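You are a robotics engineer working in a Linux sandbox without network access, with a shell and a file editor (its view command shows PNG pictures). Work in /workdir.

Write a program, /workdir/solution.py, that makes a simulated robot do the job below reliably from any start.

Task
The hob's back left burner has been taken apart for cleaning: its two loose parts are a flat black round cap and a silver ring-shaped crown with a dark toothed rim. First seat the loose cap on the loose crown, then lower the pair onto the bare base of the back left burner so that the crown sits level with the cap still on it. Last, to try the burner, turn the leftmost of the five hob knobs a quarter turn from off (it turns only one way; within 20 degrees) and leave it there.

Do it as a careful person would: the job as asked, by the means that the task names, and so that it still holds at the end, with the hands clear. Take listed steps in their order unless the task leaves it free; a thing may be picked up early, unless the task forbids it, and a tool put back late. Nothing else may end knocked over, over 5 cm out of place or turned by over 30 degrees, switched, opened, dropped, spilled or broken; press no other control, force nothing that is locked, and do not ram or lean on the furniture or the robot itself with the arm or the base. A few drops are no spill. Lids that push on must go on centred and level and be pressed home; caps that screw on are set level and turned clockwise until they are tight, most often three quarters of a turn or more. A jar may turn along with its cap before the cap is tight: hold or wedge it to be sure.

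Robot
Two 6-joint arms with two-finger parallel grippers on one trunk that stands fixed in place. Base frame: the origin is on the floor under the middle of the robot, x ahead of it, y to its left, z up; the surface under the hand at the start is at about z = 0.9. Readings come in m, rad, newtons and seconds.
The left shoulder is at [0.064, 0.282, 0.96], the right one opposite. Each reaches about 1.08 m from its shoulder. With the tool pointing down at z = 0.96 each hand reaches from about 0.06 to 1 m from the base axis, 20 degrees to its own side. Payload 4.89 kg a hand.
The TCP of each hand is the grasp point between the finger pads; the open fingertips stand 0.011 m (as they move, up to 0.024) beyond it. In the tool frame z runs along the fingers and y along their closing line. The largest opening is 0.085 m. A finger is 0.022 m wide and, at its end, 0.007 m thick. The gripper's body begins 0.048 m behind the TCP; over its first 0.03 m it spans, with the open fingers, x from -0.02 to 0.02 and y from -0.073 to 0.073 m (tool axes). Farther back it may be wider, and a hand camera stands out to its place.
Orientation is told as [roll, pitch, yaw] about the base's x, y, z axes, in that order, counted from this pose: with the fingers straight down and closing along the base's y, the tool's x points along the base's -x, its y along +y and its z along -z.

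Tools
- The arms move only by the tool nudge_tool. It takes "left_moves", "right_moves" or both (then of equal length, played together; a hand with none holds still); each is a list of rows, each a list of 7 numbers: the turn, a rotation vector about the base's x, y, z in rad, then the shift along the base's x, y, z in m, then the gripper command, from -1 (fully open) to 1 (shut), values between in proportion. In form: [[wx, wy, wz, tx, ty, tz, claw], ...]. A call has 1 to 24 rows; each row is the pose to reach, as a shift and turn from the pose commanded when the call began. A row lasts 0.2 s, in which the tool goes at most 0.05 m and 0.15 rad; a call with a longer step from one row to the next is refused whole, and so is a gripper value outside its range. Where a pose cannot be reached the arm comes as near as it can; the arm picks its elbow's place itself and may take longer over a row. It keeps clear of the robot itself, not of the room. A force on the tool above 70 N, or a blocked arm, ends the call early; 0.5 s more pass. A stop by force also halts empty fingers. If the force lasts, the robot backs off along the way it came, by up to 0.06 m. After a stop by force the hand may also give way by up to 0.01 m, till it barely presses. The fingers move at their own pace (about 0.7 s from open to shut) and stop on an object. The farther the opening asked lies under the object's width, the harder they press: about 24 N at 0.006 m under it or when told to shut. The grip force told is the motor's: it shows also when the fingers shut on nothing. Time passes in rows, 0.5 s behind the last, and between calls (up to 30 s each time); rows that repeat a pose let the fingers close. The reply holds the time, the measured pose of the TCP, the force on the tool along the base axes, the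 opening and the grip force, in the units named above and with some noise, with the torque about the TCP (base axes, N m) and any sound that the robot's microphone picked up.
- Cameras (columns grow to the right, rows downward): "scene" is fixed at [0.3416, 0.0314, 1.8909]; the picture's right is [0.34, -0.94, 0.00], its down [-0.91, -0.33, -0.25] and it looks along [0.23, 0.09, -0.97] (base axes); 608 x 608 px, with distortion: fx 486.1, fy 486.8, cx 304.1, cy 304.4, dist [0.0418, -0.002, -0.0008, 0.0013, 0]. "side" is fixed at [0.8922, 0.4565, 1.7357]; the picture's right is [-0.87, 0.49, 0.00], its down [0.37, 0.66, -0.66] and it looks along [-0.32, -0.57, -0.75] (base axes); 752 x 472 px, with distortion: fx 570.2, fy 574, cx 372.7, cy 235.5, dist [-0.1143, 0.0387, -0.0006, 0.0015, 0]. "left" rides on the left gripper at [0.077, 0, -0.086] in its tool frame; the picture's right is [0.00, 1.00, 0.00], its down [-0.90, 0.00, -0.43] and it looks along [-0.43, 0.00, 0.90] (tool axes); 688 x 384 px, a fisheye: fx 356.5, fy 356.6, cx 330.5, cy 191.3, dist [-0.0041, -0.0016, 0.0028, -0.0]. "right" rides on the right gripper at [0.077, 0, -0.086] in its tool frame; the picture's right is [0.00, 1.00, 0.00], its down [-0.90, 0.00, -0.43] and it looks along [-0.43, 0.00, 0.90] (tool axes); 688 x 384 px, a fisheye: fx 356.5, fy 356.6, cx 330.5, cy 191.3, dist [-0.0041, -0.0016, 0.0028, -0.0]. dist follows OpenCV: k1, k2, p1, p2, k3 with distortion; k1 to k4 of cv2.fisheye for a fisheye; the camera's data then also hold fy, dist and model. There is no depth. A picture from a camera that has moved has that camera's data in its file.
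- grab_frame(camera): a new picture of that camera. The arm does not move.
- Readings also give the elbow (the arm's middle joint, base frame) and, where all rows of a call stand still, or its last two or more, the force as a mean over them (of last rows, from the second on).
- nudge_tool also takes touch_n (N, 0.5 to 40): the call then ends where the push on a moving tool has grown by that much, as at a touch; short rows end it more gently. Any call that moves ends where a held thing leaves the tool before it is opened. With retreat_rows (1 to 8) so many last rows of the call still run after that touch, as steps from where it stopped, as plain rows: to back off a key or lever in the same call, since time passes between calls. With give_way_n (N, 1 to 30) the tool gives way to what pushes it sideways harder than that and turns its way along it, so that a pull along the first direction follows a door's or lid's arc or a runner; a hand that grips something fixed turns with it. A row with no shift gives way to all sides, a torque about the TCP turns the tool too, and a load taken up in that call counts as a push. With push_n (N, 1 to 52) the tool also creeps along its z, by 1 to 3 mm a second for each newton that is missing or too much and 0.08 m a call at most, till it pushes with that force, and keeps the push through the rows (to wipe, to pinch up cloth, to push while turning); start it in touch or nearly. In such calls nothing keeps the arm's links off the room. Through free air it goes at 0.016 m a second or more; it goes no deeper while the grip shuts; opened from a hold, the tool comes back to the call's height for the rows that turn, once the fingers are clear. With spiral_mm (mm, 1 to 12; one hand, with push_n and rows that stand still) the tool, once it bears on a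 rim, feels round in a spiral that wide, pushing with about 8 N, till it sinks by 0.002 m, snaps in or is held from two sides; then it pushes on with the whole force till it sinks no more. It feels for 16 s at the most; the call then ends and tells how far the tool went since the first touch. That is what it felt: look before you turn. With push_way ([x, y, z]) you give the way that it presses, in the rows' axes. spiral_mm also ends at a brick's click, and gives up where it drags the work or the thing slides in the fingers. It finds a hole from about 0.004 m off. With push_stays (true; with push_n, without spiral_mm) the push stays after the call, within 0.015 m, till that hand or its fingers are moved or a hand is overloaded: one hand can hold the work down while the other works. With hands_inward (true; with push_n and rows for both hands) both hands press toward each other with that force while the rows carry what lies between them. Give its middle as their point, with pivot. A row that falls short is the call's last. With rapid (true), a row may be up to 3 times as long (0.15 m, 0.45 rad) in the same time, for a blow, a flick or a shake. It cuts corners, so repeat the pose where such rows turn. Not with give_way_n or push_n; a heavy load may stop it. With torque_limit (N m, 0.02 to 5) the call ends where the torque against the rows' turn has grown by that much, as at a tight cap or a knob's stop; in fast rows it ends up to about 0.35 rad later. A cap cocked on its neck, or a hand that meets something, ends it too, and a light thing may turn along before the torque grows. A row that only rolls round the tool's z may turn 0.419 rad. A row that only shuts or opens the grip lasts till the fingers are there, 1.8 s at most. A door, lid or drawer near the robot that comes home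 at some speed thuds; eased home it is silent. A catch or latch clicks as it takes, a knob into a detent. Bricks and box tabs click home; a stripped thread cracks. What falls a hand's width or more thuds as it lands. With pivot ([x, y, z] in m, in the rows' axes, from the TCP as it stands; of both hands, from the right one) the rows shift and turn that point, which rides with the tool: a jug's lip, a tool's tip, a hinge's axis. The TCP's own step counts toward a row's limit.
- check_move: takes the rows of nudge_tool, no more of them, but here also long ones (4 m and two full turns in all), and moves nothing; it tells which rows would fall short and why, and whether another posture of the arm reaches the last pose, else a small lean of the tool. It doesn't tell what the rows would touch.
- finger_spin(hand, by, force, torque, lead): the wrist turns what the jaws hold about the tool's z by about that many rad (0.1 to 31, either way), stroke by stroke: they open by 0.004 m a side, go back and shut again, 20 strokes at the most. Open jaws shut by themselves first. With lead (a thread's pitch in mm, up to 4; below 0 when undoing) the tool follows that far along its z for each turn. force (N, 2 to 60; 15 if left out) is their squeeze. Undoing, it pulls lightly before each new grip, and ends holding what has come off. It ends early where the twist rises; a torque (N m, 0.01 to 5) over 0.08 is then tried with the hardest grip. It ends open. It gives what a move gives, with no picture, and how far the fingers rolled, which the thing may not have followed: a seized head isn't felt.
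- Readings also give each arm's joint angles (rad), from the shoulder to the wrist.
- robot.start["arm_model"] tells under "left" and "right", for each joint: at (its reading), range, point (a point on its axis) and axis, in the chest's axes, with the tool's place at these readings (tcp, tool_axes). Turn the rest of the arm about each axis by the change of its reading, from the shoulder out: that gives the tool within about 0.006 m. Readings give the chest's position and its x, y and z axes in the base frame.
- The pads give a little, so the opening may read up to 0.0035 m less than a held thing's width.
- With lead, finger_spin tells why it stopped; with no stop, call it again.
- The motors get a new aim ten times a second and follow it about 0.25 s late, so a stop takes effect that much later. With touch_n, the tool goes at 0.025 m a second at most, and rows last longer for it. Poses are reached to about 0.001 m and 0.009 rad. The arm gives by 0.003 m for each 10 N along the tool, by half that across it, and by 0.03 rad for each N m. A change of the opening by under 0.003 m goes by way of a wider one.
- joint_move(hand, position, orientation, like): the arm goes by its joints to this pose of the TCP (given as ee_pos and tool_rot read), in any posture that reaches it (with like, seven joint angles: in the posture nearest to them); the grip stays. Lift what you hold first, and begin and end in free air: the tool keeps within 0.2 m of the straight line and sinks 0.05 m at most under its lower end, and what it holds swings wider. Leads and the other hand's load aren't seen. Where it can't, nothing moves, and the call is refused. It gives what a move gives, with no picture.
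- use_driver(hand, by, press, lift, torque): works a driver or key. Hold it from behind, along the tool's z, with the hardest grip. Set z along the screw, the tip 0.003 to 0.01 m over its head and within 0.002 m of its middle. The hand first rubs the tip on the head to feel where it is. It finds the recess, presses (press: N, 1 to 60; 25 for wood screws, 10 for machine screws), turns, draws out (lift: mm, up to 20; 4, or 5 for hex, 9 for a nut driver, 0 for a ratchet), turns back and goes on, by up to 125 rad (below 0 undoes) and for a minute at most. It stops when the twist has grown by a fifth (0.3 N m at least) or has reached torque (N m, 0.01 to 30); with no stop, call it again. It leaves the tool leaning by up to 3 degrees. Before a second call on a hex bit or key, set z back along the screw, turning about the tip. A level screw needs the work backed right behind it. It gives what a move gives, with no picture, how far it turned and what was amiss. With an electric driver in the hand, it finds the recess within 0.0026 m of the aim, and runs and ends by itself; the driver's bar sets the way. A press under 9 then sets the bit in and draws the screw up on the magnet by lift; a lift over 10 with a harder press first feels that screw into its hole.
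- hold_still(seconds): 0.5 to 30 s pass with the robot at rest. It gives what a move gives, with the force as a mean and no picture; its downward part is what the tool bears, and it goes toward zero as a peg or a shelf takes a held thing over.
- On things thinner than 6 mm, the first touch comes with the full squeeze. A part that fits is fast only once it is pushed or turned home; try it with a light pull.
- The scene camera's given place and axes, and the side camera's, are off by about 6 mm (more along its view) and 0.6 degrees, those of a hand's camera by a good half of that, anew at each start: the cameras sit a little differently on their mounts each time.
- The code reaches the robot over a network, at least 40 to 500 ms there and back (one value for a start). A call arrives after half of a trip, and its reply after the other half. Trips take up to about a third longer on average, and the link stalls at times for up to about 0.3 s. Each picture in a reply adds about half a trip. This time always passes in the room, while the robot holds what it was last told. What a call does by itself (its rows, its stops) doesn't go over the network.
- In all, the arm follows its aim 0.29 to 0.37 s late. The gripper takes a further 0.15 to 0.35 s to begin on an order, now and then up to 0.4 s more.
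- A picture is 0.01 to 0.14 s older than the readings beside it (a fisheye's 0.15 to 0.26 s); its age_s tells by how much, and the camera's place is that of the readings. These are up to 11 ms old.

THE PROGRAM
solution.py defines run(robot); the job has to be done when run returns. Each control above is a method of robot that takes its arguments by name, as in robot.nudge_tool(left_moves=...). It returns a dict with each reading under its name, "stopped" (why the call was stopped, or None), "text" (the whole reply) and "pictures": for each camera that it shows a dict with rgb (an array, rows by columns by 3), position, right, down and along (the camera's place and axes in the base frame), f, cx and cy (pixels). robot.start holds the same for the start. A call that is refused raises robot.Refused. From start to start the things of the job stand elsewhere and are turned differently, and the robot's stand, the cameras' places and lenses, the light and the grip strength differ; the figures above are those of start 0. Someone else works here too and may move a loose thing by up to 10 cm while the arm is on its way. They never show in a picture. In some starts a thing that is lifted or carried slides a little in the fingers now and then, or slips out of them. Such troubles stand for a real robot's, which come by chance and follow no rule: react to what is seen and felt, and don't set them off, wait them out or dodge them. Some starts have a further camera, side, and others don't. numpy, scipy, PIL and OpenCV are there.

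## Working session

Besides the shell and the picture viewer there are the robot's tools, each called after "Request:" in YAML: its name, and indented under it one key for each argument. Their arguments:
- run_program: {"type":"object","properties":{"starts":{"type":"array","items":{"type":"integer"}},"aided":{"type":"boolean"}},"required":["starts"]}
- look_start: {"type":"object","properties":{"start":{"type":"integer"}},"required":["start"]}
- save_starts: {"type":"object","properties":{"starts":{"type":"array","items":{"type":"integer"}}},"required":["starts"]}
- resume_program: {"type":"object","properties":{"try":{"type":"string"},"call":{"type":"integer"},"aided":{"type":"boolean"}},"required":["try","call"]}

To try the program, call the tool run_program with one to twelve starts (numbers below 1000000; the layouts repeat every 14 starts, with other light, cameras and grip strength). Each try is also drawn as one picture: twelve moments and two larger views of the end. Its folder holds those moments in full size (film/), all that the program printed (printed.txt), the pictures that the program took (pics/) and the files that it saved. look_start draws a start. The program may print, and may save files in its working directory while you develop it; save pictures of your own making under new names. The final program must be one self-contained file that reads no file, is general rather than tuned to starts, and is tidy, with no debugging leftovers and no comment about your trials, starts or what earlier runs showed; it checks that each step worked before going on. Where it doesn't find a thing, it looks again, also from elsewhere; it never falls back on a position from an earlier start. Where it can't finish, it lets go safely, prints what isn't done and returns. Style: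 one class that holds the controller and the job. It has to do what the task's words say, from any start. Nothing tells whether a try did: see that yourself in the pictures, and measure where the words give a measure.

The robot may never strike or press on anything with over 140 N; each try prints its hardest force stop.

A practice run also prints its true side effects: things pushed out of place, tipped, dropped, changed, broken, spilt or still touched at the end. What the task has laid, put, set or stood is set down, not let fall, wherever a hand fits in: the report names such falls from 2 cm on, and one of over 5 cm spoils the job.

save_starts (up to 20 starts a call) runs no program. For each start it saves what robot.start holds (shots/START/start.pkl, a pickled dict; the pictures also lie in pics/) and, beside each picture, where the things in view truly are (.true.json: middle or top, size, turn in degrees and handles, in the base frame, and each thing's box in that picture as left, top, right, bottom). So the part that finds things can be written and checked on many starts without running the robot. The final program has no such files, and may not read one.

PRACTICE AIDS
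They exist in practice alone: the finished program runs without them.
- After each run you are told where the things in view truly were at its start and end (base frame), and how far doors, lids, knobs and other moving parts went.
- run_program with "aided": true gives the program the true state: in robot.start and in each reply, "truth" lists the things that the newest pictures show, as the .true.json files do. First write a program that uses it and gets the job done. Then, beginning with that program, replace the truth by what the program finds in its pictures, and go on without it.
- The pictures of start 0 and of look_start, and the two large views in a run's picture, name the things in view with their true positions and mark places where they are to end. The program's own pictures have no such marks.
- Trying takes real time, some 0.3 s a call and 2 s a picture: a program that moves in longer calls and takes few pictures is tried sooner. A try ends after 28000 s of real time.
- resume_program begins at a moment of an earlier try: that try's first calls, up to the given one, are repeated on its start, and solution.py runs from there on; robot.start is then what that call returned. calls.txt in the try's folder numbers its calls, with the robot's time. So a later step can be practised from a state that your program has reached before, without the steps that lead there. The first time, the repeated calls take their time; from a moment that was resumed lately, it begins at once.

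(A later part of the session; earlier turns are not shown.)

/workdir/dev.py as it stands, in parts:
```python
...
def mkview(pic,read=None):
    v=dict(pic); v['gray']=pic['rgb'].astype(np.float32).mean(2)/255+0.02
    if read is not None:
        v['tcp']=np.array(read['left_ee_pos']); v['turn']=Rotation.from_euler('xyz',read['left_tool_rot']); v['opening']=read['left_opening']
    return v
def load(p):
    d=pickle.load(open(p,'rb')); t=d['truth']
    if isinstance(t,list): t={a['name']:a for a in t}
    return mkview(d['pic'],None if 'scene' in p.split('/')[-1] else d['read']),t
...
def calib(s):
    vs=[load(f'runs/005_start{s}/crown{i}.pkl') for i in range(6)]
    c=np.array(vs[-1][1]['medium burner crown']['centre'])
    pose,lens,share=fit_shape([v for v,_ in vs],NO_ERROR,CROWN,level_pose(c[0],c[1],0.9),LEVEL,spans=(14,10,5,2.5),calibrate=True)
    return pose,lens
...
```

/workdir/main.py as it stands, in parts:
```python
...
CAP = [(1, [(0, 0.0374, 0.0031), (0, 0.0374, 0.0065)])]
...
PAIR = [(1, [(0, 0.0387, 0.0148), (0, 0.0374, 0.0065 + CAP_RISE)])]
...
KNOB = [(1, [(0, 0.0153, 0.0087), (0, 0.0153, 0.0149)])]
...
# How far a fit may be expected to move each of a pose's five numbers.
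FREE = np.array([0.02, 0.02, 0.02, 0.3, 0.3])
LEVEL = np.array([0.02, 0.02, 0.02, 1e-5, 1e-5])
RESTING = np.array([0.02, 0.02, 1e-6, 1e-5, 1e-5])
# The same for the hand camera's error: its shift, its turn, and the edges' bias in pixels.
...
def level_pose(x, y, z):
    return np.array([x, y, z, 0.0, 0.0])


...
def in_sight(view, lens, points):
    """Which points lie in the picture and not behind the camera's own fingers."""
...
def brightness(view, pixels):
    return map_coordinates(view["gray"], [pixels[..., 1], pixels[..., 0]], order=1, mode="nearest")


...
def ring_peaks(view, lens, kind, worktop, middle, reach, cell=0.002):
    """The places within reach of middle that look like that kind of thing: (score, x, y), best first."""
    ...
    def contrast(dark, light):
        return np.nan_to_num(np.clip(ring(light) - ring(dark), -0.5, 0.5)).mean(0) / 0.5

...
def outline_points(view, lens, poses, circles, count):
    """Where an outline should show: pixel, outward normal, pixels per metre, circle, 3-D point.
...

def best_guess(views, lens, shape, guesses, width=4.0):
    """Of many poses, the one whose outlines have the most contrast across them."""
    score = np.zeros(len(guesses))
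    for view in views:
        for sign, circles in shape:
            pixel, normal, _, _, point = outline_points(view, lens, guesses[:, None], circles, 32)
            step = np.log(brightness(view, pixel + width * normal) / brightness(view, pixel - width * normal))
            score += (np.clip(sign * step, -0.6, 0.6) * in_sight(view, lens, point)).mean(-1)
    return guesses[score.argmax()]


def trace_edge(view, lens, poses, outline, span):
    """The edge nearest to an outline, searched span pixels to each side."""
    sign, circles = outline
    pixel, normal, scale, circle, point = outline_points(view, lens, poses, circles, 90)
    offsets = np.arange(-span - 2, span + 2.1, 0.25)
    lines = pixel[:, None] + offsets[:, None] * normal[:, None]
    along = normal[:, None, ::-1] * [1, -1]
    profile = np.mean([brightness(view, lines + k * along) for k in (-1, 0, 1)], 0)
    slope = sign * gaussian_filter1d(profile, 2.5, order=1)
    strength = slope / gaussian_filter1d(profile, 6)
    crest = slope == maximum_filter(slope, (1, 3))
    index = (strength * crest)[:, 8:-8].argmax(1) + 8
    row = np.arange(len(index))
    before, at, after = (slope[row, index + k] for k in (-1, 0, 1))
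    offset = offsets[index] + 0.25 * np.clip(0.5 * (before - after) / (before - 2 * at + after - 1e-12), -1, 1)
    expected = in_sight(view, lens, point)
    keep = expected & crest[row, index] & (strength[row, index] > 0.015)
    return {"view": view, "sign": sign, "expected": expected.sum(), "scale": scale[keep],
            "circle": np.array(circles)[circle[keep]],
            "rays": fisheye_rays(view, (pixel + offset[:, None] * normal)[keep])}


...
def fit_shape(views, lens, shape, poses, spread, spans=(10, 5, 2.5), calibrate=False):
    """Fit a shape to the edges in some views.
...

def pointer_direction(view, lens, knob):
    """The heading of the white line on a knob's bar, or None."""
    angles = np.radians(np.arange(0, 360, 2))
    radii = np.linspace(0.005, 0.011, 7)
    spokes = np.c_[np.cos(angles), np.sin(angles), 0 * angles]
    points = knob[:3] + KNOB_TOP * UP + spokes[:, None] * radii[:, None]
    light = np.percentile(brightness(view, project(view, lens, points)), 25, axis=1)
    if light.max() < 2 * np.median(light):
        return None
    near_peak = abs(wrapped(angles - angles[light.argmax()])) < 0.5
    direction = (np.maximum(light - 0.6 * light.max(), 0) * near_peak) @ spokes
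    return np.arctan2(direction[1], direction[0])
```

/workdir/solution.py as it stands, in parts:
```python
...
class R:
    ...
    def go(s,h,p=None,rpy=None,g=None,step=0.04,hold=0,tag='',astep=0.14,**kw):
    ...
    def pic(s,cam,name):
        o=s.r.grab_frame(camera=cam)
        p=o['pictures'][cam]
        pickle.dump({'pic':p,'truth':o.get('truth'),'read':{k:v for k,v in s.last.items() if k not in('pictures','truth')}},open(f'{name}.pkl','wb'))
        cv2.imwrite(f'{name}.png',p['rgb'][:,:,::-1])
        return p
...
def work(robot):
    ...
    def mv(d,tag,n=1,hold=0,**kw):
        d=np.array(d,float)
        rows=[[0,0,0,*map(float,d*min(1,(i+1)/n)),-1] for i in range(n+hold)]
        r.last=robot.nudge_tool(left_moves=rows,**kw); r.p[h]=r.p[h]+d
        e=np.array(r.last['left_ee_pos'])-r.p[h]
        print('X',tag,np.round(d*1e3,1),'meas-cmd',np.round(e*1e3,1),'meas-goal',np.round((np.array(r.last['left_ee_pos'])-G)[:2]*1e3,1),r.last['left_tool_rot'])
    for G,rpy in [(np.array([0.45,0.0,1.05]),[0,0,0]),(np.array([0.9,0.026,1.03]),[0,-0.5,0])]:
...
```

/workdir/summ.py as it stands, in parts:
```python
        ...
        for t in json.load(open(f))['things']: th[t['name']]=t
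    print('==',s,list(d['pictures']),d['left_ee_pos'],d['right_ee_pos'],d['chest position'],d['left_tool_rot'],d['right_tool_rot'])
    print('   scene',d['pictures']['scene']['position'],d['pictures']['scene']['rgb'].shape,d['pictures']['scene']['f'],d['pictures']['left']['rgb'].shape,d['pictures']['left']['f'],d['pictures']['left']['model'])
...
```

View /workdir/my/s_b.png

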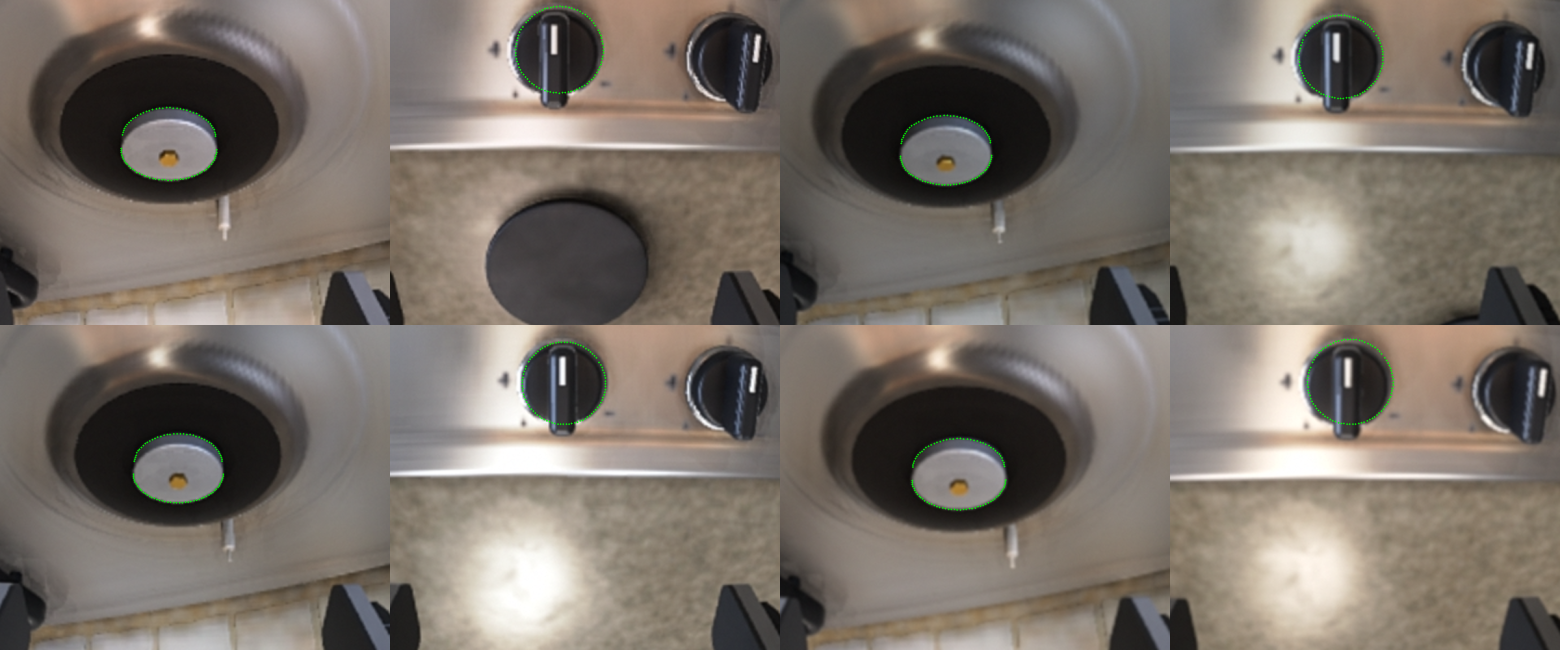

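```bash
cd /workdir; cp main.py my/main_v0.py; python3 - <<'E'
s=open('main.py').read()
a=s.index('def best_guess'); b=s.index('def trace_edge')
s=s[:a]+'''def outline_contrast(views, lens, shape, guesses, width):
    """For each of many poses, the step in brightness across its outlines."""
    score = np.zeros(len(guesses))
    for view in views:
        for sign, circles in shape:
            pixel, normal, _, _, point = outline_points(view, lens, guesses[:, None], circles, 32)
            step = np.log(brightness(view, pixel + width * normal) / brightness(view, pixel - width * normal))
            score += (np.clip(sign * step, -0.6, 0.6) * in_sight(view, lens, point)).mean(-1)
    return score


def rough_pose(views, lens, shape, pose, spread):
    """Close in, from coarse to fine, on the pose whose outlines have the most contrast."""
    random = np.random.default_rng(0)
    guesses = pose + spread * random.standard_normal((1500, 5))
    for width in (10, 7, 5, 4, 3, 2):
        best = guesses[np.argsort(-outline_contrast(views, lens, shape, guesses, width))[:36]]
        middle = best.mean(0)
        guesses = middle + random.standard_normal((500, 36)) @ (best - middle) / 4.5
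    return best[0]


'''+s[b:]
s=s.replace('''FREE = np.array([0.02, 0.02, 0.02, 0.3, 0.3])
LEVEL = np.array([0.02, 0.02, 0.02, 1e-5, 1e-5])
RESTING = np.array([0.02, 0.02, 1e-6, 1e-5, 1e-5])''','''FREE = np.array([0.006, 0.006, 0.006, 0.1, 0.1])
LEVEL = np.array([0.006, 0.006, 0.006, 1e-5, 1e-5])
RESTING = np.array([0.006, 0.006, 1e-6, 1e-5, 1e-5])''')
s=s.replace('''def pointer_direction''','''def measure(views, lens, shape, pose, spread):
    """A shape's pose near a guess, and the share of its outline that was found."""
    pose, _, share = fit_shape(views, lens, shape, rough_pose(views, lens, shape, pose, spread), spread, (5, 2.5))
    return pose, share


def pointer_direction''')
open('main.py','w').write(s)
E
cat > t5.py <<'E'
from dev import *
import time
pose,lens=calib(0)
rng=np.random.default_rng(1)
def tp(t,name,h):
    a=t[name]; c=np.array(a['centre']); return np.r_[c[:2],c[2]-h,0,0],a.get('tilt')
for f in sorted(glob.glob('runs/004_start0/*.pkl'))+sorted(glob.glob('runs/006_start0/*.pkl')):
    v,t=load(f); n=f.split('/')[-1]
    if not any(k in n for k in ('capshut','caplift','_over','pair','pseat','_up','tilt')): continue
    iscap='cap' in n or '_over' in n
    tr,tilt=tp(t,'medium burner cap',0.004) if iscap else tp(t,'medium burner crown',0.0085)
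    out=[n[:14].ljust(14),tilt]; t0=time.time()
    for k in range(3):
        g=tr+rng.normal(size=5)*[.004,.001,.004,.02,.08]
        p,sh=measure([v],lens,CAP if iscap else PAIR,g,FREE); out+=['|',np.round((p[:3]-tr[:3])*1e3,1),np.degrees(p[3:]).round(1),round(sh,2)]
    print(*out,round((time.time()-t0)/3,2))
for s in [0,10,11,13]:
    L=lambda n: load(f'runs/005_start{s}/{n}.pkl')
    cr,lens=calib(s); W=cr[2]; K=np.array(L('cap4')[1]['back left burner knob']['centre'])
    vs=[L(f'knob{i}')[0] for i in range(3)]
    for sel in ([0],[1],[2],[1,2]):
        p=ring_peaks(vs[sel[0]],lens,'knob',W,K[:2],0.02)[0]
        pose,sh=measure([vs[i] for i in sel],lens,KNOB,level_pose(p[1],p[2],W),RESTING)
        d=pointer_direction(vs[sel[0]],lens,pose)
        print('knob',sel,(pose[:2]-K[:2])*1e3,round(sh,2),None if d is None else np.degrees(d).round(1))
E
python3 t5.py
```

```text
01_capshut.pkl 0 | [ 0.2 -0.5 -1.2] [-0.8 -0.5] 0.86 | [ 0.1 -0.4 -1.1] [-0.9 -0.4] 0.89 | [ 0.1 -0.4 -1.1] [-0.9 -0.4] 0.89 0.34
02_caplift.pkl 0 | [ 0.3 -0.  -0.5] [-0.8 -0. ] 0.89 | [ 0.2 -0.  -0.5] [-0.8  0. ] 0.95 | [ 0.2  0.  -0.4] [-0.8  0.1] 0.92 0.35
03_over.pkl    0 | [-3.5  0.6 -3.8] [ -3.8 -19.4] 0.52 | [-2.9  0.8 -5.1] [ -3. -22.] 0.54 | [-2.9  0.7 -5.1] [ -3.  -21.8] 0.54 0.4
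04_over.pkl    0 | [-4.   0.5 -1.8] [-2.  -7.5] 0.68 | [-3.6 -0.3 -3.7] [-7.6 -7. ] 0.6 | [-3.6 -0.  -0.2] [ -9.8 -14.7] 0.54 0.38
07_up.pkl      0 | [-0.8 -0.1 -0.1] [0.4 0.5] 1.0 | [-0.7 -0.1 -0.2] [0.4 0.4] 0.99 | [-0.7 -0.1 -0.2] [0.4 0.4] 0.99 0.39
08_tilt.pkl    0 | [-0.1 -0.2 -0.1] [ 0.1 -0. ] 0.84 | [-0.1 -0.2 -0.1] [ 0.1 -0. ] 0.84 | [-0.1 -0.2 -0.1] [ 0.1 -0. ] 0.84 0.34
09_pairdown.pk 0 | [-0. -0. -0.] [-0.1 -0.3] 0.98 | [-0. -0. -0.] [-0.1 -0.3] 0.98 | [-0. -0. -0.] [-0.1 -0.3] 0.98 0.38
10_pairshut.pk 0 | [-0.3 -0.3  0.1] [-0.1 -0.2] 0.99 | [-0.3 -0.3  0.1] [-0.1 -0.2] 0.99 | [-0.3 -0.3  0.1] [-0.1 -0.2] 0.99 0.34
11_pairlift.pk 0 | [ 45.3  -7.9 -37.5] [-3.3 16. ] 0.44 | [-0.8  0.6  0.2] [-0.1 -0.2] 0.86 | [-0.8  0.6  0.2] [-0.1 -0.2] 0.86 0.35
12_pairover.pk 0 | [-0.2  0.5 -0.3] [-0.1 -0.2] 1.0 | [-0.2  0.5 -0.3] [-0.1 -0.2] 1.0 | [-0.2  0.5 -0.3] [-0.1 -0.2] 1.0 0.35
13_pairover.pk 0 | [-0.2 -0.7  0.5] [-0.1 -0.2] 1.0 | [-0.2 -0.7  0.5] [-0.1 -0.2] 1.0 | [-0.2 -0.7  0.5] [-0.1 -0.2] 1.0 0.39
14_pairseat.pk 0 | [ 0.1  0.3 -0.5] [-0.1 -0.2] 0.99 | [ 0.1  0.3 -0.5] [-0.1 -0.2] 0.99 | [ 0.1  0.3 -0.5] [-0.1 -0.2] 0.99 0.39
16_up.pkl      0 | [ 0.3  0.1 -0.7] [ 0.1 -0.1] 1.0 | [ 0.3  0.1 -0.7] [ 0.1 -0.1] 1.0 | [ 0.3  0.1 -0.7] [ 0.1 -0.1] 1.0 0.36
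00_caplift.pkl 0 | [ 0.1 -0.4 -1.7] [-0.4 -0.3] 0.92 | [ 0.1 -0.4 -1.6] [-0.4 -0.2] 0.94 | [ 0.1 -0.4 -1.7] [-0.4 -0.3] 0.92 0.38
01_over.pkl    0 | [-4.1 -0.5  0.5] [-0.8 -4.6] 0.75 | [-4.1 -0.5  0.5] [-0.8 -4.6] 0.74 | [-4.  -0.5  0.5] [-0.8 -4.7] 0.75 0.38
10_up.pkl      0 | [-0.9 -0.6  0. ] [-0.4 -0. ] 1.0 | [-0.9 -0.6  0. ] [-0.4  0. ] 1.0 | [-0.9 -0.6  0. ] [-0.4 -0. ] 1.0 0.34
11_pairshut.pk 0 | [-0.5  0.   0.1] [-0.4 -0.3] 0.99 | [-0.5  0.   0.1] [-0.4 -0.3] 0.99 | [-0.5  0.   0.1] [-0.4 -0.3] 0.99 0.35
12_pairlift.pk 0 | [-5.3 -3.2  2.9] [-2.4  0.1] 0.61 | [ 0.  -0.5  0.1] [-0.3 -0.2] 0.88 | [ 0.  -0.5  0.1] [-0.3 -0.2] 0.88 0.35
13_pairover.pk 0 | [-0.4 -0.3  0.4] [-0.3 -0.3] 0.99 | [-0.4 -0.3  0.4] [-0.3 -0.3] 0.99 | [-0.4 -0.3  0.4] [-0.3 -0.3] 0.99 0.31
14_pseat-1_0.p 0 | [-0.1  0.1 -0.4] [-0.3 -0.2] 1.0 | [-0.1  0.1 -0.4] [-0.3 -0.2] 1.0 | [-0.1  0.1 -0.4] [-0.3 -0.2] 1.0 0.33
15_pseat-2_0.p 5 | [ 0.8 -0.   0.2] [-0.4 -5.3] 1.0 | [ 0.8 -0.   0.2] [-0.4 -5.3] 1.0 | [ 0.8 -0.   0.2] [-0.4 -5.3] 1.0 0.31
16_pseat-3_0.p 3 | [ 0.8 -0.4  0.1] [-1.2 -3.2] 1.0 | [ 0.8 -0.4  0.1] [-1.2 -3.2] 1.0 | [ 0.8 -0.4  0.1] [-1.2 -3.2] 1.0 0.32
17_pseat-4_0.p 6 | [ 0.5  0.1 -0.2] [-0.9 -6. ] 1.0 | [ 0.5  0.1 -0.2] [-0.9 -6. ] 1.0 | [ 0.5  0.1 -0.2] [-0.9 -6. ] 1.0 0.32
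18_pseat2_0.pk 5 | [-0.9 -0.6 -0.1] [-2.   4.3] 0.94 | [-0.9 -0.6 -0.1] [-2.   4.3] 0.96 | [  8.1   1.6 -22.4] [ 2.8 -5.3] 0.4 0.33
19_pseat3_0.pk 5 | [ 11.5  -0.1 -26.2] [-0.7 -7.4] 0.29 | [-0.7 -0.5  0.5] [-1.9  4.4] 0.94 | [ 14.4  -3.4 -31.1] [-7.2 -3.4] 0.32 0.35
20_pseat0_2.pk 1 | [-0.2 -0.1  0.1] [-1.4  0. ] 1.0 | [-0.2 -0.1  0.1] [-1.4  0. ] 1.0 | [-0.2 -0.1  0.1] [-1.4  0. ] 1.0 0.32
21_pseat0_3.pk 1 | [-0.1  0.   0.2] [-1.6  0.4] 1.0 | [-0.1  0.   0.2] [-1.6  0.4] 1.0 | [ 1.7  2.5 -8.2] [  8.3 -12.3] 0.45 0.34
22_pseat0_-2.p 1 | [-0.  -0.1  0.3] [-1.5  0.2] 1.0 | [ 4.   1.4 -9.2] [ -6.9 -17.4] 0.36 | [-0.  -0.1  0.3] [-1.5  0.2] 1.0 0.35
23_pseat0_-3.p 1 | [-0.8 -0.3  0.2] [0.8 0.3] 1.0 | [-0.8 -0.3  0.2] [0.8 0.3] 1.0 | [-0.8 -0.3  0.2] [0.8 0.3] 1.0 0.32
24_pseat0_5.pk 1 | [-0.1 -0.1 -0.5] [0.7 0.3] 1.0 | [-0.1 -0.1 -0.5] [0.7 0.3] 1.0 | [-0.1 -0.1 -0.5] [0.7 0.3] 1.0 0.33
25_pseat0_0.pk 5 | [ 13.    1.  -15.6] [  4.2 -20.3] 0.33 | [-1.6 -0.2  0.7] [0.4 5. ] 0.84 | [-1.6 -0.2  0.7] [0.4 5. ] 0.84 0.33
26_up.pkl      0 | [ 0.1  0.3 -0.8] [0.5 0.1] 0.98 | [ 0.1  0.3 -0.8] [0.5 0.1] 0.98 | [ 0.1  0.3 -0.8] [0.5 0.1] 0.98 0.34
knob [0] [-0.72 -0.34] 0.89 -0.0
knob [1] [-0.53 -0.36] 0.74 -4.4
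knob [2] [-0.6  -0.32] 0.76 -0.4
knob [1, 2] [-0.57 -0.34] 0.76 -4.6
knob [0] [-0.64 -0.03] 0.86 -1.2
knob [1] [-0.76  0.07] 0.8 -4.9
knob [2] [-0.83  0.27] 0.74 0.8
knob [1, 2] [-0.81  0.18] 0.73 -5.5
knob [0] [ 0.19 -0.34] 0.89 -0.3
knob [1] [-0.1  -0.45] 0.8 -5.4
knob [2] [-0.05  0.15] 0.72 0.1
knob [1, 2] [-0.05 -0.3 ] 0.66 -6.4
knob [0] [-0.57  0.21] 0.87 0.3
knob [1] [-0.39  0.52] 0.83 -5.1
knob [2] [-0.22  0.54] 0.78 -1.2
knob [1, 2] [-0.32  0.54] 0.83 -5.2
```

```bash
cd /workdir; ls runs/004_start0/pics | head -8; head -12 runs/004_start0/calls.txt | cut -c1-200; cat runs/004_start0/pics/$(ls runs/004_start0/pics | grep json | sed -n 5p); df -h . | tail -1; sed -n 1,14p runs/003_start0/printed.txt | cut -c1-700; grep -n 'short\|reach' runs/003_start0/printed.txt | cut -c1-300 | head; python3 - <<'E'
import pickle
t=pickle.load(open('runs/005_start0/cap4.pkl','rb'))['truth']
for k,v in t.items():
    if any(a in k for a in ('left','medium','small burner','towel','saucepan','support')): print(v)
E
```

```text
000_left.json
000_left.png
000_right.json
000_right.png
000_scene.json
000_scene.png
000_side.json
000_side.png
1 2.4 s nudge_tool
2 4.7 s nudge_tool
3 6.6 s nudge_tool
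4 7.6 s hold_still
5 8.7 s hold_still
6 9.7 s hold_still
7 10.8 s hold_still
8 12.8 s nudge_tool
9 13.9 s hold_still
10 15.4 s nudge_tool
11 18.1 s nudge_tool
12 19.2 s hold_still
{"position": [0.2827, 0.0196, 1.0857], "right": [-0.0005, 1.0, -0.0009], "down": [0.9028, 0.0009, 0.4301], "along": [0.4301, -0.0006, -0.9028], "f": 356.5, "cx": 330.5, "cy": 191.3, "fy": 356.6, "dist": [-0.0041, -0.0016, 0.0028, -0.0], "model": "fisheye", "age_s": 0.187}/dev/vda        252G  1.8G   80G   3% /
 t 2.4 [0.4693, 0.1005, 1.051] [0.0, 0.0, 0.0] F [0.3, 0.3, -0.4] T [-0.04, 0.02, 0.02] op 0.0852 0.1 stop None
 t 4.3 [0.4701, 0.0614, 0.9375] [0.0, 0.0, 0.0] F [-1.0, -0.7, 0.4] T [-0.02, -0.02, -0.02] op 0.0852 0.0 stop None
 t 6.5 [0.4499, 0.0599, 0.9408] [0.0, -0.595, -0.001] F [1.4, -0.4, 0.0] T [0.03, 0.02, 0.01] op 0.0852 0.1 stop None
 t 10.1 [0.4503, 0.0998, 0.9596] [0.0, 0.002, 1.573] F [0.8, 0.4, 0.1] T [-0.01, 0.01, -0.02] op 0.0852 0.1 stop None
 t 12.4 [0.4501, 0.0893, 0.946] [-0.002, -0.597, 1.569] F [-1.1, -0.1, -0.5] T [0.01, -0.02, 0.0] op 0.0852 0.1 stop None
 t 15.8 [0.4996, 0.1004, 1.0505] [-0.002, 0.0, 0.002] F [0.6, -0.2, 0.1] T [0.0, -0.04, 0.0] op 0.0852 0.0 stop None
 t 18.3 [0.7179, 0.0001, 0.9795] [0.0, -0.3, -0.004] F [-0.2, 0.3, 0.2] T [0.04, -0.02, -0.02] op 0.0852 0.0 stop None
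 t 19.7 [0.7197, 0.0201, 1.031] [-0.002, -0.501, -0.002] F [-0.7, 0.0, 0.5] T [0.0, 0.0, -0.03] op 0.0852 0.1 stop None
every row is in reach
{'stopped': None, 'every row is in reach': '', 'truth': [{'name': 'medium burner cap', 'centre': [0.469, -0.058, 0.904], 'size': [0.076, 0.076, 0.008], 'yaw': 27.0, 'tilt': 0, 'foot_top_z': [0.9, 0.908]}, {'name': 'back left burner crown', 'top': [0.447, 0.159, 0.916], 'size': [0.076, 0.076], 'yaw': -106.0}, {'name': 'medium burner crown', 'centre': [0.447, 0.159, 0.908], 'size': [0.079, 0.075, 0.016], 'yaw': -106.0, 'tilt': 0, 'foot_top_z': [0.9, 0.916]}, {'name': 'back left burner knob', 'centre': [0.569, -0.053, 0.916], 'handles': [[0.569, -0.053, 0.926]], 'moves': 'turns', 'axis': [0.0, 0.0, 1.0], 'pivot': [0.569, -0.053, 0.905], 'now': 0.0, 'shut_open': [0.0, 150.0]}, {'name': 'small bu
 t 21.9 [0.901, 0.0249, 1.0008] [0.0, -0.501, -0.002] F [-0.3, 0.5, -0.2] T [0.02, -0.03, 0.01] op 0.0852 0.0 stop None
 t 23.5 [0.9299, 0.0253, 0.9707] [0.0, -0.501, -0.002] F [0.2, 0.0, 0.2] T [0.0, -0.01, 0.03] op 0.0852 0.1 stop None
 t 25.4 [0.9204, 0.0248, 0.9604] [0.0, -0.803, 0.004] F [-0.5, 0.0, -0.6] T [0.01, -0.01, 0.03] op 0.0852 0.1 stop None
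 t 27.1 [0.8507, 0.027, 1.0519] [0.0, -0.501, 0.002] F [0.1, 0.7, -0.4] T [0.0, -0.01, 0.02] op 0.0852 0.1 stop None
9:every row is in reach
10:{'stopped': None, 'every row is in reach': '', 'truth': [{'name': 'medium burner cap', 'centre': [0.469, -0.058, 0.904], 'size': [0.076, 0.076, 0.008], 'yaw': 27.0, 'tilt': 0, 'foot_top_z': [0.9, 0.908]}, {'name': 'back left burner crown', 'top': [0.447, 0.159, 0.916], 'size': [0.076, 0.076], 'ya
{'name': 'medium burner cap', 'centre': [0.469, -0.058, 0.904], 'size': [0.076, 0.076, 0.008], 'yaw': 27.0, 'tilt': 0, 'foot_top_z': [0.9, 0.908]}
{'name': 'back left burner crown', 'top': [0.45, 0.1, 0.916], 'size': [0.076, 0.076], 'yaw': -90.0}
{'name': 'medium burner crown', 'centre': [0.45, 0.1, 0.908], 'size': [0.079, 0.075, 0.016], 'yaw': -90.0, 'tilt': 0, 'foot_top_z': [0.9, 0.916]}
{'name': 'back left burner knob', 'centre': [0.569, -0.053, 0.916], 'handles': [[0.569, -0.053, 0.926]], 'moves': 'turns', 'axis': [0.0, 0.0, 1.0], 'pivot': [0.569, -0.053, 0.905], 'now': 0.0, 'shut_open': [0.0, 150.0]}
{'name': 'striped tea towel', 'centre': [0.666, 0.28, 0.911], 'corners': [[0.786, 0.2, 0.904], [0.791, 0.367, 0.912], [0.538, 0.364, 0.903], [0.551, 0.188, 0.918]], 'top_z': 0.925}
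{'name': 'front left burner knob', 'centre': [0.569, -0.119, 0.916], 'handles': [[0.569, -0.119, 0.926]], 'moves': 'turns', 'axis': [0.0, 0.0, 1.0], 'pivot': [0.569, -0.119, 0.905], 'now': 0.0, 'shut_open': [0.0, 150.0]}
{'name': 'small burner cap', 'centre': [0.698, 0.018, 0.935], 'size': [0.055, 0.055, 0.008], 'yaw': -90.0, 'tilt': 0, 'foot_top_z': [0.931, 0.939]}
{'name': 'small burner crown', 'centre': [0.698, 0.019, 0.926], 'size': [0.059, 0.056, 0.016], 'yaw': -90.0, 'tilt': 0, 'foot_top_z': [0.917, 0.934]}
{'name': 'small saucepan', 'centre': [0.739, -0.194, 0.996], 'size': [0.306, 0.15, 0.092], 'yaw': -175.0, 'tilt': 0, 'foot_top_z': [0.95, 1.042], 'handles': [[0.653, -0.201, 1.024]]}
{'name': 'centre pan support', 'centre': [0.807, -0.185, 0.927], 'size': [0.194, 0.401, 0.045], 'yaw': -90.0, 'tilt': 0, 'foot_top_z': [0.905, 0.95]}
```

```bash
cd /workdir; cat > main.py <<'E'
"""Put the hob's back left burner together again and turn its knob a quarter turn.

The left hand does the work and measures with its own camera. All the parts are round, so each
is found as a pattern of rings in a plan view and then measured by fitting circles to its edges.

A part's pose is [x, y, z, rx, ry]: the middle of its underside and its tilt (a rotation vector).
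The hand's pose is [x, y, z, roll, pitch, yaw]. Lengths are in metres and angles in radians.
"""
import cv2
import numpy as np
from scipy.ndimage import gaussian_filter1d, map_coordinates, maximum_filter
from scipy.optimize import least_squares
from scipy.spatial.transform import Rotation

UP = np.array([0.0, 0.0, 1.0])
OPEN = 0.085
FINGER_HALF_WIDTH = 0.011
TOUCH_N = 4.0
FULL_LEAN = 0.5         # with this lean the hand reaches the back of the hob

CAP_RADIUS = 0.0374
CAP_RISE = 0.0133       # the seated cap's underside over the crown's
BASE_RISE = 0.017       # the burner base's top over the worktop
KNOB_TOP = 0.035        # the top of a knob's bar over the worktop
CARRY_HEIGHT = 0.033    # a carried part's underside over the worktop

# A shape is a list of outlines. An outline is (sign, circles): the hull of its circles, darker
# inside than outside for sign 1. A circle is (radius, height).
CAP = [(1, [(CAP_RADIUS, 0.0031), (CAP_RADIUS, 0.0065)])]
CROWN_RIM = [(1, [(0.0387, 0.0148)])]
CROWN = CROWN_RIM + [(1, [(0.0157, 0.0092)])]
PAIR = [(1, [(0.0387, 0.0148), (CAP_RADIUS, 0.0065 + CAP_RISE)])]
BASE = [(-1, [(0.0147, 0.0), (0.0147, 0.0047)])]
KNOB = [(1, [(0.0153, 0.0087), (0.0153, 0.0149)])]

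# Ring patterns: (height over the worktop, pairs of a darker and a lighter radius).
RINGS = {
    "cap": (0.007, [(0.033, 0.043)]),
    "crown": (0.013, [(0.034, 0.044), (0.034, 0.021)]),
    "base": (0.019, [(0.026, 0.008), (0.026, 0.050)]),
    "knob": (0.015, [(0.011, 0.024)]),
}

# How far a fit may be expected to move each of a pose's five numbers.
FREE = np.array([0.006, 0.006, 0.006, 0.1, 0.1])
LEVEL = np.array([0.006, 0.006, 0.006, 1e-5, 1e-5])
SIDEWAYS = np.array([0.006, 0.006, 1e-6, 1e-5, 1e-5])
# The same for the camera's error: its shift, its turn, and the edges' bias in pixels.
LENS_SPREAD = np.array([0.004, 0.004, 0.004, 0.007, 0.007, 0.007, 0.3])


# ---------------------------------------------------------------- geometry

def attitude(heading, lean=0.0):
    """The hand's turn from straight down; with a lean its fingers point forward."""
    return Rotation.from_euler("xyz", [0.0, -lean, heading])


def turn_of(hand):
    return Rotation.from_euler("xyz", hand[..., 3:])


def hand_pose(point, turn, heading):
    """A pose of the hand, with its yaw counted near that heading."""
    roll, pitch, yaw = turn.as_euler("xyz")
    return np.r_[point, roll, pitch, heading + wrapped(yaw - heading)]


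def raised(pose, height):
    return np.r_[pose[:2], pose[2] + height, pose[3:]]


def ahead(heading):
    return np.array([np.cos(heading), np.sin(heading), 0.0])


def wrapped(angle):
    return (angle + np.pi) % (2 * np.pi) - np.pi


def level_pose(place, z):
    return np.array([place[0], place[1], z, 0.0, 0.0])


def tilt_of(pose):
    return Rotation.from_rotvec(np.concatenate([pose[..., 3:], 0 * pose[..., :1]], -1))


def pose_from(point, normal):
    angle = np.arctan2(np.hypot(*normal[:2]), normal[2])
    return np.r_[point, np.array([-normal[1], normal[0]]) / np.sinc(angle / np.pi)]


def apart(a, b):
    return float(np.hypot(a[0] - b[0], a[1] - b[1]))


def finger_reach(opening):
    """How far the fingertips stand beyond the TCP: they swing out on links as they shut."""
    return np.sqrt(0.0571 ** 2 - (opening / 2 - 0.0049) ** 2) - 0.032


def rests_on(part, seat):
    """Whether a part lies as it does when it has sunk into a seat of that pose."""
    return (apart(part, seat) < 0.0025 and abs(part[2] - seat[2]) < 0.0014
            and np.linalg.norm(part[3:] - seat[3:]) < 0.04)


def cap_seat(crown):
    return np.r_[crown[:3] + tilt_of(crown).apply(CAP_RISE * UP), crown[3:]]


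# ---------------------------------------------------------------- the hand's camera

def camera_pose(view, lens):
    """The camera's place and axes (as rows), corrected for how it sits on its mount."""
    axes = np.array([view["right"], view["down"], view["along"]], float)
    return view["position"] + lens[:3] @ axes, Rotation.from_rotvec(lens[3:6]).as_matrix() @ axes


def project(view, lens, points):
    eye, axes = camera_pose(view, lens)
    x, y, z = np.moveaxis((points - eye) @ axes.T, -1, 0)
    r = np.hypot(x, y) + 1e-12
    t = np.arctan2(r, z)
    scale = t * np.polyval([*view["dist"][3::-1], 1], t * t) / r
    return np.stack([view["cx"] + view["f"] * x * scale, view["cy"] + view["fy"] * y * scale], -1)


def rays_through(view, pixels):
    """Unit rays in the camera's axes."""
    xy = (pixels - [view["cx"], view["cy"]]) / [view["f"], view["fy"]]
    r = np.linalg.norm(xy, axis=1) + 1e-12
    t = r
    for _ in range(5):
        t = r / np.polyval([*view["dist"][3::-1], 1], t * t)
    return np.c_[xy * (np.sin(t) / r)[:, None], np.cos(t)]


def in_sight(view, lens, points):
    """Which points lie in the picture, and neither behind the fingers nor under a held cap."""
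    pixels = project(view, lens, points)
    rows, columns = view["gray"].shape
    seen = np.all((pixels > 4) & (pixels < [columns - 5, rows - 5]), -1)
    eye = camera_pose(view, lens)[0]
    if "cap" in view:
        share = (view["cap"][2] + 0.003 - eye[2]) / (points[..., 2:] - eye[2])
        seen &= np.linalg.norm((eye + share * (points - eye) - view["cap"][:3])[..., :2], axis=-1) > CAP_RADIUS + 0.004
    to_hand = turn_of(view["hand"]).as_matrix()
    ray, eye = (points - eye) @ to_hand, (eye - view["hand"][:3]) @ to_hand
    forward = np.maximum(ray[..., 0], 1e-6)
    for x in (-FINGER_HALF_WIDTH - 0.002, 0.0, FINGER_HALF_WIDTH + 0.002):
        share = (x - eye[0]) / forward
        y, z = eye[1] + share * ray[..., 1], eye[2] + share * ray[..., 2]
        seen &= ~((share < 1.15) & (abs(y) > view["opening"] / 2 - 0.003)
                  & (z > -finger_reach(view["opening"]) - 0.003))
    return seen


def brightness(view, pixels):
    return map_coordinates(view["gray"], [pixels[..., 1], pixels[..., 0]], order=1, mode="nearest")


# ---------------------------------------------------------------- finding and measuring

def ring_peaks(view, lens, kind, worktop, middle, reach, cell=0.002):
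    """The places within reach of middle that look like that kind of thing: (score, x, y), best first."""
    height, pairs = RINGS[kind]
    margin = int(max(map(max, pairs)) / cell) + 1
    size = 2 * int(reach / cell) + 1
    steps = (np.arange(size + 2 * margin) - size // 2 - margin) * cell
    x, y = np.meshgrid(middle[0] + steps, middle[1] + steps, indexing="ij")
    points = np.stack([x, y, np.full_like(x, worktop + height)], -1)
    plan = cv2.GaussianBlur(np.log(brightness(view, project(view, lens, points))), (0, 0), 0.7)
    plan[~in_sight(view, lens, points)] = np.nan

    def ring(radius):
        angles = np.arange(24) * np.pi / 12
        corners = margin + np.rint(radius / cell * np.c_[np.cos(angles), np.sin(angles)]).astype(int)
        return np.array([plan[i:i + size, j:j + size] for i, j in corners])

    def contrast(dark, light):
        return np.nan_to_num(np.clip(ring(light) - ring(dark), -0.5, 0.5)).mean(0) / 0.5

    score = np.min([contrast(*pair) for pair in pairs], 0)
    if kind == "cap":
        rim = ring(0.030)
        for radius in (0.006, 0.020):
            score -= np.nan_to_num(np.minimum(abs(ring(radius) - rim), 0.8), nan=0.3).mean(0) / 2
    smooth = cv2.GaussianBlur(score, (0, 0), 1.2)
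    peaks = np.argwhere((smooth == maximum_filter(smooth, int(0.03 / cell))) & (score > 0.3))
    found = [(score[i, j], x[margin + i, margin + j], y[margin + i, margin + j]) for i, j in peaks]
    return sorted(found, reverse=True)


def knob_row(peaks):
    """Five evenly spaced knobs among the peaks, leftmost first, or None."""
    if len(peaks) < 5:
        return None
    scores, places = np.array(peaks)[:40, 0], np.array(peaks)[:40, 1:]
    best, best_score = None, 0.0
    for first in places:
        for last in places:
            step = (last - first) / 4
            if not 0.05 < np.linalg.norm(step) < 0.085 or -step[1] < abs(step[0]):
                continue
            gaps = np.linalg.norm(first + np.arange(5)[:, None, None] * step - places, axis=2)
            nearest = gaps.argmin(1)
            score = scores[nearest].sum() + 2 * scores[nearest].min()
            if gaps.min(1).max() < 0.008 and score > best_score:
                best, best_score = places[nearest], score
    return best if best_score > 3.5 else None


def outline_points(view, lens, pose, circles, count):
    """Where an outline should show: pixel, outward normal, pixels per metre, circle, 3-D point.

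    pose may hold many guesses, one to a row.
    """
    angles = np.arange(count) * 2 * np.pi / count
    spokes = np.c_[np.cos(angles), np.sin(angles), np.zeros(count)]
    axes = tilt_of(pose).as_matrix().swapaxes(-1, -2)
    layers = []
    for radius, height in circles:
        point = pose[..., None, :3] + (radius * spokes + height * UP) @ axes
        pixel = project(view, lens, point)
        tangent = np.roll(pixel, 1, -2) - np.roll(pixel, -1, -2)
        normal = tangent[..., ::-1] * [1, -1] / np.linalg.norm(tangent, axis=-1, keepdims=True)
        scale = ((project(view, lens, point + 1e-4 * spokes @ axes) - pixel) * normal).sum(-1, keepdims=True) / 1e-4
        layers.append(np.concatenate([pixel, normal * np.sign(scale), abs(scale), point], -1))
    layers = np.array(layers)
    outermost = (layers[..., :2] * layers[0, ..., 2:4]).sum(-1).argmax(0)
    hull = np.take_along_axis(layers, outermost[None, ..., None], 0)[0]
    return hull[..., :2], hull[..., 2:4], hull[..., 4], outermost, hull[..., 5:]


def outline_contrast(views, lens, shape, guesses, width):
    """For each of many poses, the step in brightness across its outlines."""
    score = np.zeros(len(guesses))
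    for view in views:
        for sign, circles in shape:
            pixel, normal, _, _, point = outline_points(view, lens, guesses, circles, 32)
            step = np.log(brightness(view, pixel + width * normal) / brightness(view, pixel - width * normal))
            score += (np.clip(sign * step, -0.6, 0.6) * in_sight(view, lens, point)).mean(-1)
    return score


def rough_pose(views, lens, shape, pose, spread, seed):
    """Close in, from coarse to fine, on the pose whose outlines have the most contrast."""
    random = np.random.default_rng(seed)
    guesses = pose + spread * random.standard_normal((1500, 5))
    for width in (10, 7, 5, 4, 3, 2):
        best = guesses[np.argsort(-outline_contrast(views, lens, shape, guesses, width))[:36]]
        middle = best.mean(0)
        guesses = middle + random.standard_normal((500, 36)) @ (best - middle) / 4.5
    return best[0]


def trace_edge(view, lens, pose, outline, span):
    """The edge nearest to an outline, searched span pixels to each side."""
    sign, circles = outline
    pixel, normal, scale, circle, point = outline_points(view, lens, pose, circles, 90)
    offsets = np.arange(-span - 2, span + 2.1, 0.25)
    lines = pixel[:, None] + offsets[:, None] * normal[:, None]
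    along = normal[:, None, ::-1] * [1, -1]
    profile = np.mean([brightness(view, lines + k * along) for k in (-1, 0, 1)], 0)
    slope = sign * gaussian_filter1d(profile, 2.5, order=1)
    strength = slope / gaussian_filter1d(profile, 6)
    crest = slope == maximum_filter(slope, (1, 3))
    index = (strength * crest)[:, 8:-8].argmax(1) + 8
    row = np.arange(len(index))
    before, at, after = (slope[row, index + k] for k in (-1, 0, 1))
    offset = offsets[index] + 0.25 * np.clip(0.5 * (before - after) / (before - 2 * at + after - 1e-12), -1, 1)
    expected = in_sight(view, lens, point)
    keep = expected & crest[row, index] & (strength[row, index] > 0.015)
    return {"view": view, "sign": sign, "expected": expected.sum(), "scale": scale[keep],
            "circle": np.array(circles)[circle[keep]],
            "rays": rays_through(view, (pixel + offset[:, None] * normal)[keep])}


def edge_errors(edge, lens, pose):
    """How far, in pixels, each traced point lies outside its circle."""
    eye, axes = camera_pose(edge["view"], lens)
    radius, height = edge["circle"].T
    normal = tilt_of(pose).apply(UP)
    centre = pose[:3] + height[:, None] * normal - eye
    rays = edge["rays"] @ axes
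    hit = rays * (centre @ normal / (rays @ normal))[:, None]
    return (np.linalg.norm(hit - centre, axis=1) - radius) * edge["scale"] - edge["sign"] * lens[6]


def fit_shape(views, lens, shape, guess, spread, spans, lens_spread=()):
    """Fit a shape's pose, and with lens_spread also the camera's error, to the edges in some views.

    Returns both, and the share of the outline that was found in place in the worst view.
    """
    first = np.r_[guess, lens]
    spread = np.r_[spread, lens_spread]

    def unpack(x):
        return np.split(first + np.pad(x * spread, (0, len(first) - len(x))), [5])

    x = np.zeros(len(spread))
    for span in spans:
        pose, lens = unpack(x)
        edges = [trace_edge(view, lens, pose, outline, span) for view in views for outline in shape]
        width = max(0.5, span / 5)

        def residuals(x):
            pose, lens = unpack(x)
            gaps = np.concatenate([edge_errors(edge, lens, pose) for edge in edges]) / width
            return np.r_[np.sign(gaps) * np.sqrt(np.log1p(gaps ** 2)), x]

        x = least_squares(residuals, x, max_nfev=25, ftol=1e-5).x
    pose, lens = unpack(x)
    shares = [(abs(edge_errors(edge, lens, pose)) < 1.2).sum() / max(edge["expected"], 36) for edge in edges]
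    return pose, lens, float(np.reshape(shares, (len(views), -1)).mean(1).min())


def measure(views, lens, shape, guess, spread):
    """A shape's pose near a guess, and the share of its outline that was found."""
    pose, _, share = fit_shape(views, lens, shape, guess, spread, (8, 4, 2.5))
    for seed in range(3):
        if share > 0.85:
            break
        rough = rough_pose(views, lens, shape, guess, spread, seed)
        other, _, other_share = fit_shape(views, lens, shape, rough, spread, (5, 2.5))
        if other_share > share:
            pose, share = other, other_share
    return pose, share


def pointer_heading(view, lens, knob):
    """The heading of the white line on a knob's bar, or None."""
    angles = np.radians(np.arange(0, 360, 2))
    radii = np.linspace(0.005, 0.011, 7)
    spokes = np.c_[np.cos(angles), np.sin(angles), 0 * angles]
    points = knob[:3] + KNOB_TOP * UP + spokes[:, None] * radii[:, None]
    light = np.percentile(brightness(view, project(view, lens, points)), 25, axis=1)
    if light.max() < 2 * np.median(light):
        return None
    near_peak = abs(wrapped(angles - angles[light.argmax()])) < 0.5
    direction = (np.maximum(light - 0.6 * light.max(), 0) * near_peak) @ spokes
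    return np.arctan2(direction[1], direction[0])


# ---------------------------------------------------------------- the robot and its job

class BurnerJob:
    """Drives the left hand through the job and keeps what it has measured so far."""

    def __init__(self, robot):
        self.robot = robot
        self.reading = robot.start
        self.aim = np.r_[robot.start["left_ee_pos"], robot.start["left_tool_rot"]]
        self.width = OPEN
        self.lens = np.zeros(7)
        self.worktop = 0.9
        self.heading = 0.0      # from the hob's front to its back
        self.knobs = None
        self.base = None
        self.crown = None
        self.last_seen = {}     # where to look first for the cap and the crown
        self.free_spot = None   # where the cap lay clear on the worktop
        self.held = None
        self.to_do = ["seat the cap on the crown", "seat the pair on the base", "turn the knob"]

    def run(self):
        try:
            self.park_right_hand()
            self.find_knobs()
            self.calibrate()
            self.find_base()
            self.assemble_burner()
            self.turn_knob()
            print("Done: the burner is together and its knob is turned a quarter turn.")
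        except (RuntimeError, self.robot.Refused) as trouble:
            print(f"Stopped, because {trouble}. Not done: {'; '.join(self.to_do)}.")
        self.withdraw()

    # ------------------------------------------------------------ moving

    def hand(self):
        """The left hand's measured pose."""
        turn = Rotation.from_euler("xyz", self.reading["left_tool_rot"])
        return hand_pose(self.reading["left_ee_pos"], turn, self.aim[5])

    def move(self, goal, step=0.04, turn_step=0.12, hold=1, **limits):
        """Move the left hand in a straight line; False if it was stopped or fell short."""
        start, way = self.aim, goal - self.aim
        count = int(max(np.linalg.norm(way[:3]) / step, np.linalg.norm(way[3:]) / turn_step)) + 1
        path = start + np.minimum(np.arange(1, count + hold + 1) / count, 1)[:, None] * way
        for poses in np.array_split(path, (len(path) + 23) // 24):
            turns = (turn_of(poses) * turn_of(self.aim).inv()).as_rotvec()
            rows = np.c_[turns, poses[:, :3] - self.aim[:3], np.full(len(poses), 1 - 2 * self.width / OPEN)]
            self.reading = self.robot.nudge_tool(left_moves=rows.tolist(), **limits)
            self.aim = poses[-1]
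            stopped = self.reading["stopped"]
            if stopped and "row's line" in stopped:
                weighted = way * [1, 1, 1, 0.01, 0.01, 0.01]
                self.aim = start + way * ((self.hand() - start) @ weighted) / (way @ weighted + 1e-12)
                return False
            if stopped or np.linalg.norm(self.hand()[:3] - self.aim[:3]) > 0.008:
                self.aim = self.hand()
                return False
        if np.linalg.norm(self.hand()[:3] - goal[:3]) > 0.0025:
            self.aim = self.hand()
        return True

    def set_fingers(self, width):
        self.width = width
        self.move(self.aim, hold=3)

    def in_reach(self, goal):
        row = [*(turn_of(goal) * turn_of(self.aim).inv()).as_rotvec(), *(goal[:3] - self.aim[:3]), -1.0]
        return "every row is in reach" in self.robot.check_move(left_moves=[list(map(float, row))])["text"]

    def least_lean(self, place):
        """The least lean of the hand with which it can work at a place."""
        point = np.r_[place[:2], self.worktop + 0.1] + 0.03 * ahead(self.heading)
        for lean in (0.0, FULL_LEAN / 2):
            if self.in_reach(np.r_[point, 0.0, -lean, self.heading]):
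                return lean
        return FULL_LEAN

    def depth(self, place):
        """How far behind the row of knobs a place lies."""
        return float((place[:2] - self.knobs[0]) @ ahead(self.heading)[:2])

    def on_hob(self, depth, left):
        """The place so far behind the knobs and so far to the left of the left burners."""
        along = (depth - self.depth(self.base)) * ahead(self.heading)
        return (self.base[:3] + along + left * ahead(self.heading + np.pi / 2))[:2]

    def travel(self, goal, hold=1):
        """Move the empty hand to a pose, above the things on the worktop and round the hob's middle."""
        if apart(goal, self.aim) > 0.12:
            height = self.worktop + 0.11
            if self.aim[2] < height - 0.02:
                self.move(raised(self.aim, height - self.aim[2]), hold=0)
            if self.base is not None and (self.depth(goal) > 0.1) != (self.depth(self.aim) > 0.1):
                self.move(np.r_[self.on_hob(0.05, 0.02), height, 0.0, -0.2, self.heading], hold=0)
            if goal[2] < height - 0.02:
                self.move(raised(goal, height - goal[2]), hold=0)
        return self.move(goal, hold=hold)

    def park_right_hand(self):
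        """Lift the idle hand out of the way without swinging its shoulder over the worktop."""
        way = np.array([0.34, -0.34, 1.45]) - self.reading["right_ee_pos"]
        shares = np.linspace(0, 1, int(np.linalg.norm(way) / 0.03) + 2)[1:]
        self.reading = self.robot.nudge_tool(right_moves=[[0, 0, 0, *map(float, share * way), -1] for share in shares])
        if self.reading["stopped"]:
            raise RuntimeError("the right arm can't get out of the way")

    def withdraw(self):
        """Set down what is held, and bring the open hand up and off the hob."""
        if self.held:
            self.put_down()
        self.move(raised(self.aim, max(0.0, self.worktop + 0.12 - self.aim[2])))
        self.width = OPEN
        self.travel(np.array([0.42, 0.2, self.worktop + 0.25, 0.0, 0.0, 0.0]))

    # ------------------------------------------------------------ looking

    def look(self):
        picture = self.robot.grab_frame(camera="left")["pictures"]["left"]
        return dict(picture, gray=picture["rgb"].mean(2, dtype=np.float32) / 255 + 0.02,
                    hand=self.hand(), opening=self.reading["left_opening"])

    def look_at(self, place, distance, swing=0.0, lean=0.0, forward=0.0):
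        """A picture with the fingers pointing at a place from a distance, swung from the hob's heading."""
        heading = self.heading + swing
        point = np.r_[place[:2], self.worktop + 0.02] + attitude(heading, lean).apply(distance * UP)
        self.travel(np.r_[point + forward * ahead(heading), 0.0, -lean, heading], hold=3)
        return self.look()

    def close_views(self, place):
        """One steep and two slanting pictures of a place."""
        return [self.look_at(place, 0.07, 0.0, self.least_lean(place), 0.01),
                self.look_at(place, 0.06, -0.4, FULL_LEAN, 0.01),
                self.look_at(place, 0.06, 0.0, FULL_LEAN + 0.1)]

    def sightings(self, kind):
        """Places that look like the cap or the crown: where it was last seen, then farther round."""
        lookouts = [((0.40, 0.0), 0.28, 0.3), ((0.40, 0.15), 0.22, 0.25), ((0.42, -0.12), 0.2, 0.25)]
        if self.base is not None:
            lookouts += [(self.on_hob(depth, 0.03), 0.16, 0.2) for depth in (0.05, 0.25)]
        if kind in self.last_seen:
            lookouts.insert(0, (self.last_seen[kind], 0.12, 0.12))
        for place, distance, reach in lookouts:
            view = self.look_at(place, distance, lean=self.least_lean(place))
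            peaks = ring_peaks(view, self.lens, kind, self.worktop, place, reach)
            for score, *sighting in [peak for peak in peaks if self.is_open_ground(np.array(peak[1:]))][:2]:
                if score > 0.45:
                    yield np.array(sighting)

    def is_open_ground(self, place):
        """Whether a loose part could lie here: before the hob or on its bare left side."""
        if self.depth(place) < -0.03:
            return True
        if self.base is None:
            return False
        left = (place - self.base[:2]) @ ahead(self.heading + np.pi / 2)[:2]
        return -0.07 < left < 0.2 and apart(place, self.front_burner()) > 0.045

    def front_burner(self):
        return self.on_hob(0.39 * self.depth(self.base), -0.008)

    def find_knobs(self):
        for place in ((0.54, -0.1), (0.5, 0.0), (0.58, -0.05), (0.45, -0.1), (0.55, 0.12)):
            view = self.look_at(place, 0.26)
            self.knobs = knob_row(ring_peaks(view, self.lens, "knob", self.worktop, (0.58, -0.1), 0.35))
            if self.knobs is not None:
                x, y = np.polyfit(np.arange(5), self.knobs, 1)[0]
                self.heading = np.arctan2(x, -y)
                return
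        raise RuntimeError("the row of five knobs can't be found")

    def calibrate(self):
        """Look at the crown from all round, to learn the worktop's height and how the camera sits."""
        for _ in range(3):
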